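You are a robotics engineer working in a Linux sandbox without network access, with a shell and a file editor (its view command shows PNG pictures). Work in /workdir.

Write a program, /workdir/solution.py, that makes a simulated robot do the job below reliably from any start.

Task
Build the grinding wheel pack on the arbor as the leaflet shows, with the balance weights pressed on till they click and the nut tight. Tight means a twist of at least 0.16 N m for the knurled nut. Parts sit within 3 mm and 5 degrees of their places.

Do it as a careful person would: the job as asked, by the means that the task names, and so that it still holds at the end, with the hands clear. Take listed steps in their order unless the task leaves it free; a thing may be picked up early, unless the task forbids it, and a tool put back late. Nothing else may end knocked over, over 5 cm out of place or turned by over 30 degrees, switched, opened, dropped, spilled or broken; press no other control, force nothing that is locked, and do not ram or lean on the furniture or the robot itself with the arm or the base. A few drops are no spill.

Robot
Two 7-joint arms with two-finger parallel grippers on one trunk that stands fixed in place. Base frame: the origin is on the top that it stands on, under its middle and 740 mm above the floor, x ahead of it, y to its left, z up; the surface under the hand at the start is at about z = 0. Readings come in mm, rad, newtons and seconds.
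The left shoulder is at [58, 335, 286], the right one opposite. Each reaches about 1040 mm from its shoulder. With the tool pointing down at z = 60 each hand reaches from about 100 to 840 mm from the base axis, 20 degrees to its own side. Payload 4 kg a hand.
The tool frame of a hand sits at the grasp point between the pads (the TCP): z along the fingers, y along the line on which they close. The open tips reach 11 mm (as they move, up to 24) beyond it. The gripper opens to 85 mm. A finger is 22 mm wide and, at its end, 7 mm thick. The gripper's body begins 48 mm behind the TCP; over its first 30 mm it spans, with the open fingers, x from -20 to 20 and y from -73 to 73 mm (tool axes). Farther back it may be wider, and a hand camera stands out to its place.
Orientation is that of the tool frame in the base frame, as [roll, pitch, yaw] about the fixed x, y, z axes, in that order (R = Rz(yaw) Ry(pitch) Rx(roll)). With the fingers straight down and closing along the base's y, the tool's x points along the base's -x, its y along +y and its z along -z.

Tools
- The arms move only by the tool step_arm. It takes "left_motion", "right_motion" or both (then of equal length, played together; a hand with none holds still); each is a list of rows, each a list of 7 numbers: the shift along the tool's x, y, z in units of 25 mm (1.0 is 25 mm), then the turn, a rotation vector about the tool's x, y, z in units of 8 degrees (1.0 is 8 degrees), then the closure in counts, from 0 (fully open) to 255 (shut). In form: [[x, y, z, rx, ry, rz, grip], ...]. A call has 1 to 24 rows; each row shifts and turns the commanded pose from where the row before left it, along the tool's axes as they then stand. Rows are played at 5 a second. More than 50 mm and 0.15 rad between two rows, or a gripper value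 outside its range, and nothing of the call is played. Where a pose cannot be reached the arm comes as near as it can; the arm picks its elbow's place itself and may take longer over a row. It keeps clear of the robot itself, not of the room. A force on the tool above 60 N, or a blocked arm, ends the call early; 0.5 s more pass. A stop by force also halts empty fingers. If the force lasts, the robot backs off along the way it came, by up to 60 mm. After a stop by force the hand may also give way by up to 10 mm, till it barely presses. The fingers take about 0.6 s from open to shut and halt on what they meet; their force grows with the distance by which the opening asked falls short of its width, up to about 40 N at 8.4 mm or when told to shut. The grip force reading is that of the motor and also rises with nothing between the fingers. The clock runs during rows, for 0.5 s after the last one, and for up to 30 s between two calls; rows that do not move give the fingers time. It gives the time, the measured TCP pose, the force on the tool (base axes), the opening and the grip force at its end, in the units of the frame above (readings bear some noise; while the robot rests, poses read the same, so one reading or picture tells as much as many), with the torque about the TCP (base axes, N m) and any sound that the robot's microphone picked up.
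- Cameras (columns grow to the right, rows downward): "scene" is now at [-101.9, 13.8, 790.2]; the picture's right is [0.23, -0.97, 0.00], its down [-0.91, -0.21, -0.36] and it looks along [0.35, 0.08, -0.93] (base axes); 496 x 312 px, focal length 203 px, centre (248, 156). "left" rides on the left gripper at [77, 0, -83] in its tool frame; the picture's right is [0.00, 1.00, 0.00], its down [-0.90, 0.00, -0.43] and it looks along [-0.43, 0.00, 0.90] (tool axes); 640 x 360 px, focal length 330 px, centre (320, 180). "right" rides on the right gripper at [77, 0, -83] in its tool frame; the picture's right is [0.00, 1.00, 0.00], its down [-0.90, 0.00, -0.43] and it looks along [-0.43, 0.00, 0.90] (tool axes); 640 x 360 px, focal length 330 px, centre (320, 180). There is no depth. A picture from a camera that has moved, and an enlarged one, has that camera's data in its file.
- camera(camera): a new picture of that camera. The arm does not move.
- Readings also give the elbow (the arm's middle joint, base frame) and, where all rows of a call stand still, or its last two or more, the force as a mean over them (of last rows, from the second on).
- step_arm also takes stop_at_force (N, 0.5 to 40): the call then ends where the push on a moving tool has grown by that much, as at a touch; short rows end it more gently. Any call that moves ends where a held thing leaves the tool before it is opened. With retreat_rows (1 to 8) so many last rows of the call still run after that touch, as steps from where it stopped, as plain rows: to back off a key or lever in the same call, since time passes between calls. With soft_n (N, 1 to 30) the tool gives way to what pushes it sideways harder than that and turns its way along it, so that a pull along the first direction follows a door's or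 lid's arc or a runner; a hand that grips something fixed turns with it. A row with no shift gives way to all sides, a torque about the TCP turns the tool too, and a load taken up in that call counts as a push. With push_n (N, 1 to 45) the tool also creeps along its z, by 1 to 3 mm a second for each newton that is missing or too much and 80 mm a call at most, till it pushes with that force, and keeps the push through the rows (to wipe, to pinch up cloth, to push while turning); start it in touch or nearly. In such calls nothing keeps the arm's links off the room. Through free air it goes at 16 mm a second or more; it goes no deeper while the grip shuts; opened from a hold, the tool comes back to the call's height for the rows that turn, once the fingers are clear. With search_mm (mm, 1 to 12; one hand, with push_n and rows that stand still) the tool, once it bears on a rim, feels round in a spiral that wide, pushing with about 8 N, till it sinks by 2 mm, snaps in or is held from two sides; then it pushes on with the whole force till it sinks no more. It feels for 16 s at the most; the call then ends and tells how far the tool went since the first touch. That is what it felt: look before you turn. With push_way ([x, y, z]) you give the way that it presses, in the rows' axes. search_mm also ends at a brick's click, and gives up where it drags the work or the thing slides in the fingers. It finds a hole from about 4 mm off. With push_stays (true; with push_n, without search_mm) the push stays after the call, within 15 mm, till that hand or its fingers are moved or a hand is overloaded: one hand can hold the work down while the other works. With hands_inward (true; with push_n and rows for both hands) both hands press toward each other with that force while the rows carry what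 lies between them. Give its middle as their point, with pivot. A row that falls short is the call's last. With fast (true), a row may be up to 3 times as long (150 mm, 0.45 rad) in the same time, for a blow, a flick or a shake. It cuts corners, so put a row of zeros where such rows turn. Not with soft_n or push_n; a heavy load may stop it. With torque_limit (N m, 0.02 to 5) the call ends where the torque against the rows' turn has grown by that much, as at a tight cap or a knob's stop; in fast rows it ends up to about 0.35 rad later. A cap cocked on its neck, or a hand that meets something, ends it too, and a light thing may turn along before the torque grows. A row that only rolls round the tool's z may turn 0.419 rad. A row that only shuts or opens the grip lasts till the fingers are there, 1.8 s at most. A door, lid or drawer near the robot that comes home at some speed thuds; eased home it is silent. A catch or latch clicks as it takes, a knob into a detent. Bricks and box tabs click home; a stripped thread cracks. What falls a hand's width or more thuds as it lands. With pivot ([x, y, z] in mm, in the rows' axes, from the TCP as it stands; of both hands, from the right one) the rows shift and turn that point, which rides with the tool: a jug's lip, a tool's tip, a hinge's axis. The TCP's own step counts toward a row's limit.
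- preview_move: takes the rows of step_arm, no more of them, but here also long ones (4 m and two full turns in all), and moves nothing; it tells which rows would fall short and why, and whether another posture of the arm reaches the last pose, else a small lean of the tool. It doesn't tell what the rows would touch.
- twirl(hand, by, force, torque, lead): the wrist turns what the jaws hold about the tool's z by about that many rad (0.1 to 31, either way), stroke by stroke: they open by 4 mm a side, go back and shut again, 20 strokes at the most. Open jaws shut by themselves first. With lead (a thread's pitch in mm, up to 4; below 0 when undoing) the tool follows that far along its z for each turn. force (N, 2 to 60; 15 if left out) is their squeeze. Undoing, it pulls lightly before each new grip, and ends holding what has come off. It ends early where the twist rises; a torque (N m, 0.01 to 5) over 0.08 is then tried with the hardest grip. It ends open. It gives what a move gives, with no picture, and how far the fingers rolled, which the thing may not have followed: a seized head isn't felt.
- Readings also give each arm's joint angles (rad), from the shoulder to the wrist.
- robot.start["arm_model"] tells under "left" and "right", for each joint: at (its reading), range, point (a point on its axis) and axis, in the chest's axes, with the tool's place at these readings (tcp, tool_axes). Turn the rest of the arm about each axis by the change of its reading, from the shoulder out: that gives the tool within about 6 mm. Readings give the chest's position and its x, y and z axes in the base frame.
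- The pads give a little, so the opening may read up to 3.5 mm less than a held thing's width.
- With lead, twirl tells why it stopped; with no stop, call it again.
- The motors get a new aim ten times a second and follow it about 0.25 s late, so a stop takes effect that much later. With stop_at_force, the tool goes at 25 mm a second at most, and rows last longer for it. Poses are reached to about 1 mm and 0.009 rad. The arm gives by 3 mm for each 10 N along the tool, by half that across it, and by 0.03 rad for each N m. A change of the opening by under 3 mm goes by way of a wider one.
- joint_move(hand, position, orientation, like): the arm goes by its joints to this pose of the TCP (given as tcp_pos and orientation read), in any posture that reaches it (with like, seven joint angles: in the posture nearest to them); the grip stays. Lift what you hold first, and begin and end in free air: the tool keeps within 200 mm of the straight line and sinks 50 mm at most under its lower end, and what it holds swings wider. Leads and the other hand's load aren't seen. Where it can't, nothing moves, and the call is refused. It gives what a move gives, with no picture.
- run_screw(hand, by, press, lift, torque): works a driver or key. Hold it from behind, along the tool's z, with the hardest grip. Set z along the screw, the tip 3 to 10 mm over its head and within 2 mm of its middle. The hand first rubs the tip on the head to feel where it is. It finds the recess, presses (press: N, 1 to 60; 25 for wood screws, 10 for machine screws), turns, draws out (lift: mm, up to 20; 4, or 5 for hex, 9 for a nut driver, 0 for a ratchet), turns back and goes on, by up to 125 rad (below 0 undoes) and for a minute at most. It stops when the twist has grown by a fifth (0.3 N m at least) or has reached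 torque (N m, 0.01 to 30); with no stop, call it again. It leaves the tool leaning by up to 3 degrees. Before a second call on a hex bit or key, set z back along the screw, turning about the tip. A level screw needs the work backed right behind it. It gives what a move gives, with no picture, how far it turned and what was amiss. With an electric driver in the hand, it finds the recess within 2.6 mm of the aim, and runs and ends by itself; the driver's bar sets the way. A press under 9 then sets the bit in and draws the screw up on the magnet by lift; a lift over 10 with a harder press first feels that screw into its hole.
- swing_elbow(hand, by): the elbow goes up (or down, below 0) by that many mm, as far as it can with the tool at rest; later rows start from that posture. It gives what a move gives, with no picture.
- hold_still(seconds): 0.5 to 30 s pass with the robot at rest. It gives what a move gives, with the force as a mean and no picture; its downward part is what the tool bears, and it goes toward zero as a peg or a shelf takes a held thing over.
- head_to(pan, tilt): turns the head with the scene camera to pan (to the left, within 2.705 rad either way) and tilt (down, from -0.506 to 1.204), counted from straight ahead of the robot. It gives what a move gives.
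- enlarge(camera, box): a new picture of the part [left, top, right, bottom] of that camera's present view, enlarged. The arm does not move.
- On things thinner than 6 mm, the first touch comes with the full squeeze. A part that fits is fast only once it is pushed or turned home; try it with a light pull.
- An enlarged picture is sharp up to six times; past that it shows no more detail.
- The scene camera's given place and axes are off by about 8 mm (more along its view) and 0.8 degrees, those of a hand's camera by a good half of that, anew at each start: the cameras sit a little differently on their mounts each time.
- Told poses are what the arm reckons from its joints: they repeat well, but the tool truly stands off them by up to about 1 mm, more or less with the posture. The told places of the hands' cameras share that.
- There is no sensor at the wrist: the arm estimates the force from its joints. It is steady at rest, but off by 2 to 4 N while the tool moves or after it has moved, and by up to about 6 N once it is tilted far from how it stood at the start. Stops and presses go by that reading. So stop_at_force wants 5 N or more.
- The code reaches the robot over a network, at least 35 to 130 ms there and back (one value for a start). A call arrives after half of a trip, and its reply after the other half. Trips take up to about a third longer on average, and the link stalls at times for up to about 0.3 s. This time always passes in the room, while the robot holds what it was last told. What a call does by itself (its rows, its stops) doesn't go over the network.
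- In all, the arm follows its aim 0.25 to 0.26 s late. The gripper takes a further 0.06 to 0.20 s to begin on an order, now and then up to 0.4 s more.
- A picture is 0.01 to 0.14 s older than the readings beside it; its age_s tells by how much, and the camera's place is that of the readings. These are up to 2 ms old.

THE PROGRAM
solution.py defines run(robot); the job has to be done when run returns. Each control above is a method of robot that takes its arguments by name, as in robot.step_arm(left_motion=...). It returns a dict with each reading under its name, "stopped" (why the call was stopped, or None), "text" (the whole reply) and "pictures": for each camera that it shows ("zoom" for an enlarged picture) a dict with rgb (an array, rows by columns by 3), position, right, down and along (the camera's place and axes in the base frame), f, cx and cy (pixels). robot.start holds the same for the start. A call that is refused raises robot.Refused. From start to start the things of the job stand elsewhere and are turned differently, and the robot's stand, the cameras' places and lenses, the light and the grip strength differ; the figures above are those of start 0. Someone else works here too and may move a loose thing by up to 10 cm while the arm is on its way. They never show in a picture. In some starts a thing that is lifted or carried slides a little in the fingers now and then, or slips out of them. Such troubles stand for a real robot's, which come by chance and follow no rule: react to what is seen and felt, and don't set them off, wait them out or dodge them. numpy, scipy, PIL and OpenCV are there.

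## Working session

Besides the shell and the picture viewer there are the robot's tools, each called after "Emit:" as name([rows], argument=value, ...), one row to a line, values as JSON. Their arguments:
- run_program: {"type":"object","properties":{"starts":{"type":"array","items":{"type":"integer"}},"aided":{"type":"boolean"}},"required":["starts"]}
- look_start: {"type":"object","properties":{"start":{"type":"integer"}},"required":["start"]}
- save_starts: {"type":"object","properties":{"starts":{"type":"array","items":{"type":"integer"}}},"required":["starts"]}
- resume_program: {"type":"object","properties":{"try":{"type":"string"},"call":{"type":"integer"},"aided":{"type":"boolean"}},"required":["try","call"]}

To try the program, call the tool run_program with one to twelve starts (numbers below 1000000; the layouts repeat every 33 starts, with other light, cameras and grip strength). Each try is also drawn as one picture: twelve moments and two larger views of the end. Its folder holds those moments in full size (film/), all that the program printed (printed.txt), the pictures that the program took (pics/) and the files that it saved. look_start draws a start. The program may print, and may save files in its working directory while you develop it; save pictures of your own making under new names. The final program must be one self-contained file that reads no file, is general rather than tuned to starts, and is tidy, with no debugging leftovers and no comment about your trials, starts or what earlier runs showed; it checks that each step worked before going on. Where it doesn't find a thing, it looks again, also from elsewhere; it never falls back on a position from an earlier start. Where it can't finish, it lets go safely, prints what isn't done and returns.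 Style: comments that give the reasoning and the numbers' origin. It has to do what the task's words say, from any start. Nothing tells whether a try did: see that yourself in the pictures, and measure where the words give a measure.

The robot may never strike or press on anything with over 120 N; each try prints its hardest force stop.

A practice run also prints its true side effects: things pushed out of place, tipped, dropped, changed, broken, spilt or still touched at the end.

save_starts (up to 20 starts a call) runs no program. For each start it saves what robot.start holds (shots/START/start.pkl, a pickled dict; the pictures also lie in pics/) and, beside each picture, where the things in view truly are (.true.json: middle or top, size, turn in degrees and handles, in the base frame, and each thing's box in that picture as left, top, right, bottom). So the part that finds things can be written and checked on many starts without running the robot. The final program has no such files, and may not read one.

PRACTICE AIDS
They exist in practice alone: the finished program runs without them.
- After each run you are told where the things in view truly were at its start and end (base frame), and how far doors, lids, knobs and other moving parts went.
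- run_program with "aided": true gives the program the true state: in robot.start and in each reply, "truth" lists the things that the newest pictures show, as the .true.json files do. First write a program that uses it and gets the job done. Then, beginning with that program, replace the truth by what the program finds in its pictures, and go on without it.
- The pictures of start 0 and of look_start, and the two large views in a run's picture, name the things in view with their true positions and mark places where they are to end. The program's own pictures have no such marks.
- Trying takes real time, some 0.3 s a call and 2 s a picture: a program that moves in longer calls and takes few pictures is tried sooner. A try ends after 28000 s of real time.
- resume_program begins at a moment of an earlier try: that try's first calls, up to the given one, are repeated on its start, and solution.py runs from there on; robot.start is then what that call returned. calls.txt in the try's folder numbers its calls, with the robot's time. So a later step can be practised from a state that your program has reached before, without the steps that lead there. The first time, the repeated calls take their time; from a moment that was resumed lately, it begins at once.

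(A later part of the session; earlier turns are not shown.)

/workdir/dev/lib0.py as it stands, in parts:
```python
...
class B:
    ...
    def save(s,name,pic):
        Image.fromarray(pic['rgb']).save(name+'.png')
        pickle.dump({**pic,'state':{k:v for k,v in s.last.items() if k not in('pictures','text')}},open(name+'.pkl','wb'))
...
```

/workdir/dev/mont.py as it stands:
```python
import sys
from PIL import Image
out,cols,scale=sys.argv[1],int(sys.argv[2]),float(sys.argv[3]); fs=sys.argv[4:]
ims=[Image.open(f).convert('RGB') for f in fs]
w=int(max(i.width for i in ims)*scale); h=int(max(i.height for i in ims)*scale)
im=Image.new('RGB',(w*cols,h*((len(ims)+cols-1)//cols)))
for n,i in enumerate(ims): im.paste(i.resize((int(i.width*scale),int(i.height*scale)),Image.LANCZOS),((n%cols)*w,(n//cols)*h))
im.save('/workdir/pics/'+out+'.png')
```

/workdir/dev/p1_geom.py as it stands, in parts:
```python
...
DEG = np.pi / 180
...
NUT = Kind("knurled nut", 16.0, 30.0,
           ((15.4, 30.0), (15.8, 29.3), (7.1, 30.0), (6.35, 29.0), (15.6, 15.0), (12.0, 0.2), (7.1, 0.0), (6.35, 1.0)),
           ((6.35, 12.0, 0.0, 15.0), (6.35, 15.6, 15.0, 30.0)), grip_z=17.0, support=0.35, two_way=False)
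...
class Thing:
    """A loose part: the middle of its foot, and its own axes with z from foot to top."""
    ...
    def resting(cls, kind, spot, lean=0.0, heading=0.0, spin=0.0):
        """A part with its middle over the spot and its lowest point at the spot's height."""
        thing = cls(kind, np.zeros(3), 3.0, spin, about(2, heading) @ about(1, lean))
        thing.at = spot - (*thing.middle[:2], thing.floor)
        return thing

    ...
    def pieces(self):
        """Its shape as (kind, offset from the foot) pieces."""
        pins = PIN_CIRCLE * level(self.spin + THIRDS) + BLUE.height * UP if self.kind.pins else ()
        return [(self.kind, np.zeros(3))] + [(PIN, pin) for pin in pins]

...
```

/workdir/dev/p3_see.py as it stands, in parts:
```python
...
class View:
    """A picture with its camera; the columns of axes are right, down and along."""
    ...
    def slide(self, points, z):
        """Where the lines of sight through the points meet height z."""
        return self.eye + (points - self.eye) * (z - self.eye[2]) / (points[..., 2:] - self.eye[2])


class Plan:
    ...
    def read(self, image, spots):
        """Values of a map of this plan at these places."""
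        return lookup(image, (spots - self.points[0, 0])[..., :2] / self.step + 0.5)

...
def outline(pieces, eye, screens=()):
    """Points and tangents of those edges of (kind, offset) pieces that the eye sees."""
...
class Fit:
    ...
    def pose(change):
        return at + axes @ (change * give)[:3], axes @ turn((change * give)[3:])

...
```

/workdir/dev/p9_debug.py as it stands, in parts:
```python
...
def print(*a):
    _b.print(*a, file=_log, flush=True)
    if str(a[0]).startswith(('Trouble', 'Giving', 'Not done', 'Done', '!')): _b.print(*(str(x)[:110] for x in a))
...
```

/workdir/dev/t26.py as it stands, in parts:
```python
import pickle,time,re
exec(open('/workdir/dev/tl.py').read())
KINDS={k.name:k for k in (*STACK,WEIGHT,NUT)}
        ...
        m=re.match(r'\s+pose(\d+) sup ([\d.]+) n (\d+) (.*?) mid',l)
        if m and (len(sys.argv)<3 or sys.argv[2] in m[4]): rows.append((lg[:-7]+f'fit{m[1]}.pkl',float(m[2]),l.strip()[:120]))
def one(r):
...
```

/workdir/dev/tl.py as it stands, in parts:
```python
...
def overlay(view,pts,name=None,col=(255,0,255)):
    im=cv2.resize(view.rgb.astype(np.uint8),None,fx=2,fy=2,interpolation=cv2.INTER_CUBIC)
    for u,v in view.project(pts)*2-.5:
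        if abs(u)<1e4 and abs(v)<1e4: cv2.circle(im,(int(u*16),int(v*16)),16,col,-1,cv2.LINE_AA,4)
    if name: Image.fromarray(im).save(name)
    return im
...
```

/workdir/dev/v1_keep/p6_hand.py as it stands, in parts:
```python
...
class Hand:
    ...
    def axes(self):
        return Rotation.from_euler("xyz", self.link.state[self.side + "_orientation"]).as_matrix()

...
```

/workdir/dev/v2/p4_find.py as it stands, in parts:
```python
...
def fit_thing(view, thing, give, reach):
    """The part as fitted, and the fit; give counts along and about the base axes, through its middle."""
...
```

```bash
cd /workdir && python3 - <<'E'
import glob,re
for f in sorted(glob.glob('runs/02[3-7]*/log.txt')):
    L=open(f).read().split('\n'); out=[]
    for i,l in enumerate(L):
        if "{'stop_at_force': 7}" in l and float(re.search(r'\} \[[-\d.]+, [-\d.]+, ([\d.]+)',l)[1])>130:
            m=re.search(r'at \[\s*[-\d.]+\s+[-\d.]+\s+([\d.]+)',L[i-1]); z0=re.search(r' \[[-\d.]+, [-\d.]+, ([\d.]+)\] F',L[i-2])
            if not m or not z0: continue
            off=float(z0[1])-float(m[1]); s=''
            for k in range(i,i+9):
                mm=re.search(r"stop_at_force': (\d+)\} \[[-\d.]+, [-\d.]+, ([\d.]+)\].*gap [\d.]+/([\d.]+)",L[k])
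                if mm:
                    r=re.search(r'row (\d+)',L[k]); s+=f" {mm[1]}N:{float(mm[2])-off-118:.1f}/r{r and r[1]}"+'*'*('snap' in L[k]); g=mm[3]
                    if 'snap' in L[k]: break
            out.append(s+f' g{g}')
    if out: print(f[5:-8],' |'.join(out))
E
```

```text
025_start10  7N:-1.0/r15* g24.1 | 7N:-0.4/r22* g28.1 | 7N:-0.1/r15* g28.6
025_start11  7N:-0.7/r16* g23.2 | 7N:-1.0/r16* g22.5 | 7N:5.5/r11 10N:-0.7/r11* g22.9
025_start12  7N:-1.6/rNone* g15.6 | 7N:-1.3/rNone* g16.9 | 7N:6.2/r17 10N:-1.1/rNone 14N:10.1/rNone* g10.7
025_start13  7N:5.7/r19 10N:-0.5/rNone* g32.0 | 7N:-1.0/r22* g33.5 | 7N:-1.4/r15* g28.2
025_start15  7N:-0.9/r23* g23.2 | 7N:-0.7/rNone* g24.5 | 7N:-0.3/r23* g22.6
025_start16  7N:5.4/r11 10N:-1.0/r10* g17.1 | 7N:5.9/r10 10N:-0.1/r11* g18.2 | 7N:5.7/r18 10N:-0.7/rNone* g19.8
025_start17  7N:-0.7/r23* g20.1 | 7N:-0.3/r22* g19.3 | 7N:-0.6/r23* g18.8
025_start18  7N:5.4/r19 10N:-0.5/rNone* g25.8 | 7N:0.2/r22* g27.5
025_start7  7N:-1.3/r16* g22.1 | 7N:5.4/r11 10N:-0.5/r11* g22.4 | 7N:5.3/r11 10N:-0.4/r10* g22.0
025_start8  7N:-1.4/r23* g36.8 | 7N:5.2/r17 10N:-1.2/r11* g36.5
026_start14  7N:-0.5/r22* g35.0 | 7N:-0.3/r16* g28.6
026_start9  7N:-0.7/r16* g31.6
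027_start22  7N:-0.4/r16 10N:-0.4/r5 14N:9.9/r13 20N:9.7/r10 28N:8.9/r13 g33.8 | 7N:12.6/r5 10N:12.5/r7 g38.6 | 7N:13.5/r5 10N:13.5/r6 g38.0 | 7N:13.0/r5 10N:13.0/r6 g38.0 | 7N:13.3/r12 10N:13.3/r7 g32.6 | 7N:13.3/r11 10N:13.2/r7 g32.6 | 7N:13.9/r5 10N:14.0/r6 g33.3
027_start23  7N:5.6/r11 10N:-0.5/r10* g24.0 | 7N:5.4/r9 10N:-0.5/r11* g20.9 | 7N:-0.6/r16* g23.4
027_start24  7N:6.9/r11 10N:0.6/r11* g34.9 | 7N:-0.4/r15* g31.6 | 7N:-0.5/r16* g39.1
```

```bash
cd /workdir && awk '/dropped/{f=1} f' runs/027_start24/log.txt | grep -v "^  #" | grep -vE "^   fit" | sed -E 's/spin [-0-9]+ //; s/balance //g; s/ +/ /g' | cut -c1-150 | sed -n '28,58p'; echo ...; awk '/dropped knurled nut at .463/{f=1} f' runs/027_start24/log.txt | sed -E 's/spin [-0-9]+ //; s/knurled //g; s/ +/ /g; s/T[-0-9.]+ //' | cut -c1-150 | grep -v joint_move | head -48
```

```text
 plan right weight mid [763.44 71.05 6.17] floor 0.0 lean 89 head 85 tilt -125 cost 4.7 phi 180 rest 180 gap 12.0 14.0 
 pose096 sup 0.97 n 45 weight mid [762.25 73.6 6.13] floor -0.0 lean 89 head 85 from [763.44 71.05 6.17] reach 18
 pose097 sup 0.96 n 44 weight mid [762.26 73.58 6.11] floor -0.0 lean 89 head 85 from [762.25 73.6 6.13] reach 4
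 plan right weight mid [762.26 73.58 6.11] floor -0.0 lean 89 head 85 tilt -125 cost -1.6 phi 180 rest 180 gap 12.0 14.0 ready
 REFUSED joint_move joint_move was refused: it found no way there; nothing moved right [708.87 -4.12 78.48] [ 0.14 1.08 -0. 1.3 1.79 -0.88 -0.97]
 plan right weight mid [727.12 64.51 7. ] floor 0.0 lean 0 head 0 tilt 45 cost 3.1 phi 75 rest None gap 12.0 14.0 ready
 pose100 sup 0.93 n 44 weight mid [726.69 63.55 7. ] floor 0.0 lean 0 head 0 from [727.12 64.51 7. ] reach 18
 pose101 sup 0.96 n 44 weight mid [726.69 63.52 7. ] floor 0.0 lean 0 head 0 from [726.69 63.55 7. ] reach 4
 plan right weight mid [726.69 63.52 7. ] floor 0.0 lean 0 head 0 tilt 35 cost 2.3 phi 75 rest None gap 12.0 14.0 ready
Next: press on a weight.
 plan right weight mid [ 667.1 -158.6 7. ] floor 0.0 lean 0 head 0 tilt 35 cost 5.6 phi 15 rest None gap 12.0 14.0 
 pose109 sup 0.98 n 39 weight mid [ 664.97 -157.7 7. ] floor 0.0 lean 0 head 0 from [ 667.1 -158.6 7. ] reach 18
 wrong colour
 pose110 sup 0.54 n 30 weight mid [627.49 -61.25 21.39] floor 15.2 lean 89 head -179 from [614.89 -48.48 19. ] reach 27
 wrong colour
 pose111 sup 0.47 n 36 weight mid [530.93 -57.75 6.92] floor 0.0 lean 82 head 180 from [544.49 -48.35 19. ] reach 27
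 wrong colour
 pose112 sup 0.48 n 17 weight mid [583.04 -24.7 122.8 ] floor 116.7 lean 89 head 36 from [579.74 -21.21 125. ] reach 27
 wrong colour
 scan right [579.74 -21.21 -0. ] [('knurled n', 470, -38, 3.0)]
 pose113 sup 0.16 n 48 weight mid [ 798.53 -390.52 6.14] floor -0.0 lean 89 head 179 from [ 803.5 -392. 7. ] reach 10
 pose114 sup 0.00 n 39 weight mid [ 846.13 -458.1 6.14] floor 0.0 lean 89 head -141 from [ 848.36 -462.24 7. ] reach 10
 pose115 sup 0.55 n 29 weight mid [626.56 -58.37 21.63] floor 15.4 lean 88 head -178 from [614.89 -48.48 19. ] reach 27
 wrong colour
 pose116 sup 0.43 n 37 weight mid [565.27 -55.34 6.18] floor 0.0 lean 89 head -1 from [544.49 -48.35 19. ] reach 27
 wrong colour
 pose117 sup 0.93 n 51 weight mid [578.24 -41.4 124.51] floor 117.5 lean 0 head 0 from [579.74 -21.21 125. ] reach 27
 pose118 sup 0.93 n 51 weight mid [578.65 -41.87 125.52] floor 118.5 lean 0 head 0 from [578.24 -41.4 124.51] reach 4
 scan right [579.74 -21.21 -0. ] [('knurled n', 470, -38, 3.0)]
 pose119 sup 0.34 n 75 weight mid [ 103.07 -270.28 7. ] floor 0.0 lean 0 head 0 from [ 95.44 -273.07 7. ] reach 10
 wrong colour
...
! dropped nut at [463. -43. 114.] share 0.05
Trouble: the nut slipped out of the fingers.
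 #656 747.7 step_arm r [463.1, -43.2, 113.9] F[0.0, 1.7, 0.9] gap 54.0/0.1 
 scan right [578.6 -20.06 0. ] [('n', 464, 12, 8.0)]
 plan right nut mid [463.98 11.98 15. ] floor 0.0 lean 0 head 0 tilt 0 cost 8.4 phi 135 rest None gap 32.0 14.0 
 #669 758.1 step_arm r [464.0, 12.4, 124.8] F[-0.9, 0.7, 1.7] gap 46.0/0.1 
 pose177 sup 0.87 n 136 nut mid [462.73 13. 15. ] floor 0.0 lean 180 head 0 from [463.98 11.98 15. ] reach 34
 pose178 sup 0.74 n 137 nut mid [462.71 13.16 15. ] floor -0.0 lean 180 head 0 from [462.73 13. 15. ] reach 4
 plan right nut mid [462.71 13.16 15. ] floor -0.0 lean 180 head 0 tilt 145 cost 2.3 phi 210 rest 90 gap 32.0 14.0 
 #674 764.7 step_arm r [425.6, 34.2, 99.8] F[-2.2, -0.5, 1.4] gap 46.0/0.1 
 pose179 sup 0.83 n 125 nut mid [463.61 12.93 15. ] floor -0.0 lean 180 head 0 from [462.71 13.16 15. ] reach 34
 pose180 sup 0.59 n 126 nut mid [460.63 14.68 17.5 ] floor 2.5 lean 180 head 0 from [463.61 12.93 15. ] reach 4
 plan right nut mid [460.63 14.68 17.5 ] floor 2.5 lean 180 head 0 tilt 145 cost -1.8 phi 210 rest 90 gap 32.0 14.0 ready
 #678 767.6 step_arm r [453.7, 18.9, 72.4] F[-2.0, -0.7, 2.9] gap 46.0/0.0 
 #679 770.0 step_arm r {'stop_at_force': 8} [452.3, 19.6, 28.2] F[-3.3, 0.4, 0.4] gap 46.0/0.0 
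 fit181 sup 0.64 at [458.49 16.5 15.69] moved [-2.14 1.82 -1.81] turned [-0.55 -1.3 0. ]
 #681 771.4 step_arm r [453.0, 18.9, 29.0] F[-2.4, 0.1, 1.0] gap 32.0/36.0 
 #682 772.8 step_arm r [453.1, 18.5, 99.2] F[-2.7, -0.8, 0.0] gap 32.0/36.1 
 fit182 sup 0.66 at [368.4 49.13 71.41] moved [-0.73 0.46 -3.4 ] turned [-0.17 0.34 0. ]
 #686 784.1 step_arm r [419.1, 60.9, 49.8] F[-4.7, 0.2, 2.4] gap 32.0/36.1 
 #687 787.4 step_arm r {'stop_at_force': 7} [419.1, 61.1, 25.9] F[-3.7, -0.5, 3.5] gap 32.0/36.2 {'stopped': 'row 13 (right hand): force'} 
 #688 788.4 step_arm r [419.1, 61.3, 26.0] F[-3.9, -0.7, 3.0] gap 46.0/0.1 
 #689 789.8 step_arm r [418.6, 60.2, 94.5] F[-3.7, -0.1, 3.2] gap 46.0/0.0 
 plan left nut mid [431.73 64.53 15.6 ] floor 0.0 lean 90 head 15 tilt 55 cost 3.8 phi 0 rest 0.0 gap 32.0 14.0 
 #693 803.6 step_arm l [480.0, 77.7, 101.1] F[-0.7, -1.9, 1.4] gap 46.0/0.1 
 pose183 sup 0.83 n 137 nut mid [431.16 65.19 15.74] floor 0.0 lean 91 head 15 from [431.73 64.53 15.6 ] reach 34
 pose184 sup 0.57 n 137 nut mid [431.04 65.18 15.78] floor 0.0 lean 91 head 14 from [431.16 65.19 15.74] reach 4
 plan left nut mid [431.04 65.18 15.78] floor 0.0 lean 91 head 14 tilt 90 cost 4.2 phi 0 rest 90 gap 30.0 8.0 
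 #698 810.7 step_arm l [433.2, 59.0, 125.9] F[-0.9, -0.1, 0.7] gap 38.0/0.1 
 pose185 sup 0.57 n 84 nut mid [431.23 69.89 15.6 ] floor -0.0 lean 89 head -163 from [431.04 65.18 15.78] reach 34
 pose186 sup 0.45 n 84 nut mid [431.99 67.83 19.48] floor 3.9 lean 89 head -163 from [431.23 69.89 15.6 ] reach 4
 plan left nut mid [431.99 67.83 19.48] floor 3.9 lean 89 head -163 tilt 90 cost -1.6 phi 0 rest 90 gap 30.0 8.0 ready
 #702 815.0 step_arm l [431.3, 73.8, 90.5] F[-1.5, -0.9, -0.5] gap 38.0/0.0 
 #703 817.4 step_arm l {'stop_at_force': 8} [430.0, 73.2, 44.9] F[-1.1, -0.5, 0.9] gap 38.0/0.0 
 fit187 sup 0.28 at [434.51 61.43 18.58] moved [ 2.52 -6.4 -0.91] turned [ 0.04 -0.13 0.19]
 #705 818.8 step_arm l [430.9, 73.0, 84.9] F[-1.8, -0.8, -0.8] gap 38.0/0.1 
Trouble: the nut is not between the fingers.
 #706 820.0 step_arm l [430.8, 73.1, 84.7] F[-1.4, -0.7, -0.2] gap 52.0/0.0 
 #707 821.0 step_arm l [430.5, 73.1, 100.1] F[-0.2, 0.1, -1.4] gap 52.0/0.0 
 plan left nut mid [431.99 67.83 19.48] floor 3.9 lean 89 head -163 tilt 90 cost -1.6 phi 0 rest 90 gap 30.0 8.0 ready
 #709 823.6 step_arm l [431.1, 73.8, 130.2] F[-2.7, 0.1, -1.1] gap 38.0/0.0 
 pose188 sup 0.69 n 84 nut mid [433.53 61.55 15.59] floor -0.0 lean 89 head -165 from [431.99 67.83 19.48] reach 34
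 pose189 sup 0.49 n 82 nut mid [432.7 65.3 15.6] floor -0.0 lean 90 head 15 from [433.53 61.55 15.59] reach 4
 plan left nut mid [432.7 65.3 15.6] floor -0.0 lean 90 head 15 tilt 90 cost -1.3 phi 0 rest 90 gap 30.0 8.0 ready
 #713 827.8 step_arm l [431.4, 71.4, 85.7] F[-1.8, -1.7, 1.6] gap 38.0/0.0 
 #714 830.2 step_arm l {'stop_at_force': 8} [431.4, 70.5, 40.9] F[-1.4, -1.4, 1.5] gap 38.0/0.1 
 fit190 sup 0.51 at [432.57 66.74 15.58] moved [-0.13 1.44 -0.02] turned [-0.13 0.48 0.38]
 #716 831.2 step_arm l {'stop_at_force': 8} [431.2, 72.8, 41.1] F[-0.9, -1.8, -0.9] gap 38.0/0.0 
```

```bash
cd /workdir && python3 dev/mont.py m 2 1 runs/027_start24/fit{109,180,184,186,189,178}.jpg
```

```text
(no output)
```

View /workdir/pics/m.png

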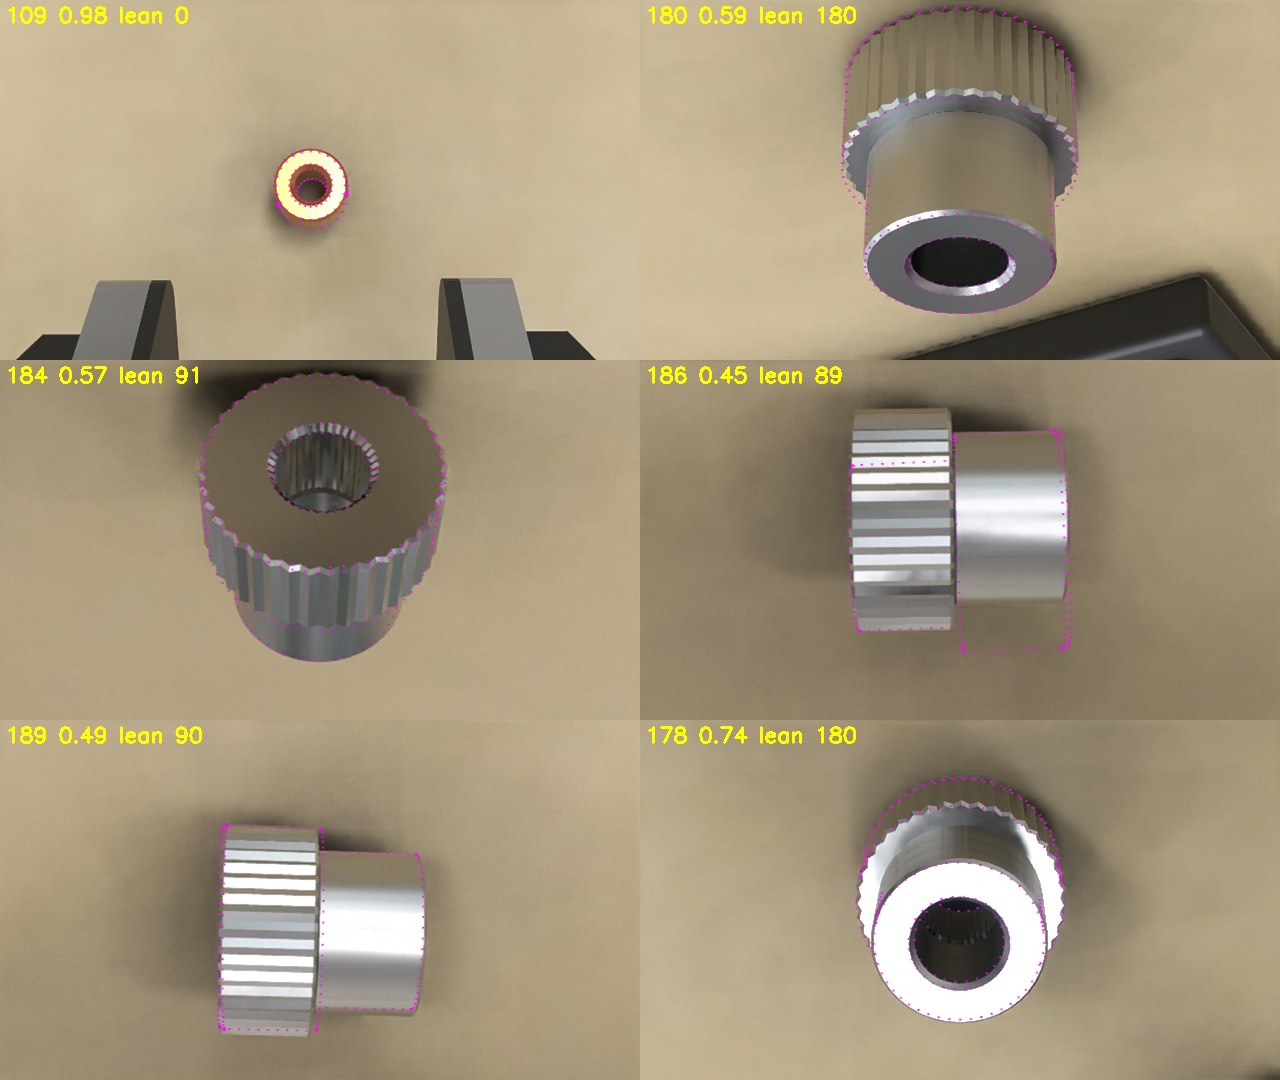

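```bash
cd /workdir && cat > dev/t27.py <<'E'
import pickle,time,re
exec(open('/workdir/dev/tl.py').read())
rows=[]
for lg in sorted(glob.glob('runs/027_start2[34]/log.txt')):
    for l in open(lg):
        m=re.match(r'\s+pose(\d+) sup ([\d.]+) n (\d+) knurled nut mid \[(.*?)\] floor ([-\d.]+) lean (\d+) head ([-\d]+).*reach 4$',l)
        if m and float(m[2])>.47:
            d=pickle.load(open(lg[:-7]+f'fit{m[1]}.pkl','rb')); v=View(d['rgb'].astype(np.float32),d['eye'],d['axes'],d['f'],d['centre'])
            mid=np.array(m[4].split(),float)
            t=Thing.resting(NUT,mid*(1,1,0),float(m[6])*DEG,float(m[7])*DEG); t.at+=v.slide(mid,t.middle[2])-t.middle
            rows.append([lg[10:16]+m[1],v,t])
def kind(p):
    zk,rb,Rk,c,mouth,bore,zb,Rt,Ru,dz=p
    return replace(NUT,edges=((Rt,30.),(Rk,30-dz),(mouth,30.),(bore,30-zb),(Rk,zk+dz),(Ru,zk),(rb,zk),(rb-c,0.),(rb,c),(mouth,0.),(bore,zb)),solids=((bore,rb,0.,zk),(bore,Rk,zk,30.)))
def ev(p,keep=False):
    out=[]
    for r in rows:
        t,f=fit_thing(r[1],replace(r[2],kind=kind(p)),[2,2,.5,.03,.03,.05],.7); out.append(f.support)
        if keep: r[2]=t
    return np.array(out)
p=np.array([16.,12.4,15.8,.5,7.1,6.35,.9,15.3,15.3,.6])
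print([r[0] for r in rows]); print(ev(p,True)); best=ev(p,True).mean()
for step in (.4,.2,.1):
  for it in range(2):
    for i in range(len(p)):
        for s in (-1,1):
            q=p.copy(); q[i]+=s*step; e=ev(q).mean()
            if e>best: best,p=e,q; break
    best=ev(p,True).mean()
  print(step,p,best)
print(ev(p)); print([round(r[2].floor,1) for r in rows])
ims=[overlay(r[1],r[2].at+outline(r[2].pieces(),(r[1].eye-r[2].at)@r[2].axes)[0]@r[2].axes.T)[:,280:1000] for r in rows if r[2].lean>1]
n=len(ims); ims+= [ims[0]*0]*(-n%4)
Image.fromarray(np.vstack([np.hstack(ims[i:i+4]) for i in range(0,len(ims),4)])).resize((1600,400*len(ims)//4),Image.LANCZOS).save('pics/m.png')
E
OMP_NUM_THREADS=1 python3 dev/t27.py
```

```text
['tart23106', 'tart23110', 'tart23114', 'tart23118', 'tart23122', 'tart23126', 'tart23128', 'tart23132', 'tart23136', 'tart24170', 'tart24174', 'tart24178', 'tart24180', 'tart24184', 'tart24189', 'tart24193', 'tart24197']
[0.74 0.82 0.79 0.67 0.64 0.77 0.76 0.73 0.68 0.73 0.69 0.72 0.78 0.67 0.54 0.72 0.63]
0.4 [15.6  12.4  15.8   0.5   7.1   6.35  1.3  15.3  15.3   0.6 ] 0.7417602171394596
0.2 [15.6  12.4  15.8   0.5   7.1   6.35  1.1  15.5  15.3   0.8 ] 0.7668530759094779
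0.1 [15.4  12.4  15.8   0.5   7.1   6.25  1.1  15.5  15.4   0.8 ] 0.7799791893801472
[0.82 0.82 0.86 0.7  0.71 0.79 0.88 0.76 0.73 0.81 0.79 0.84 0.84 0.71 0.78 0.73 0.68]
[np.float64(-0.7), np.float64(0.6), np.float64(1.6), np.float64(0.5), np.float64(-0.5), np.float64(1.5), np.float64(1.4), np.float64(0.6), np.float64(-1.4), np.float64(-0.0), np.float64(-0.1), np.float64(2.1), np.float64(2.1), np.float64(0.6), np.float64(3.1), np.float64(0.9), np.float64(-0.8)]
```

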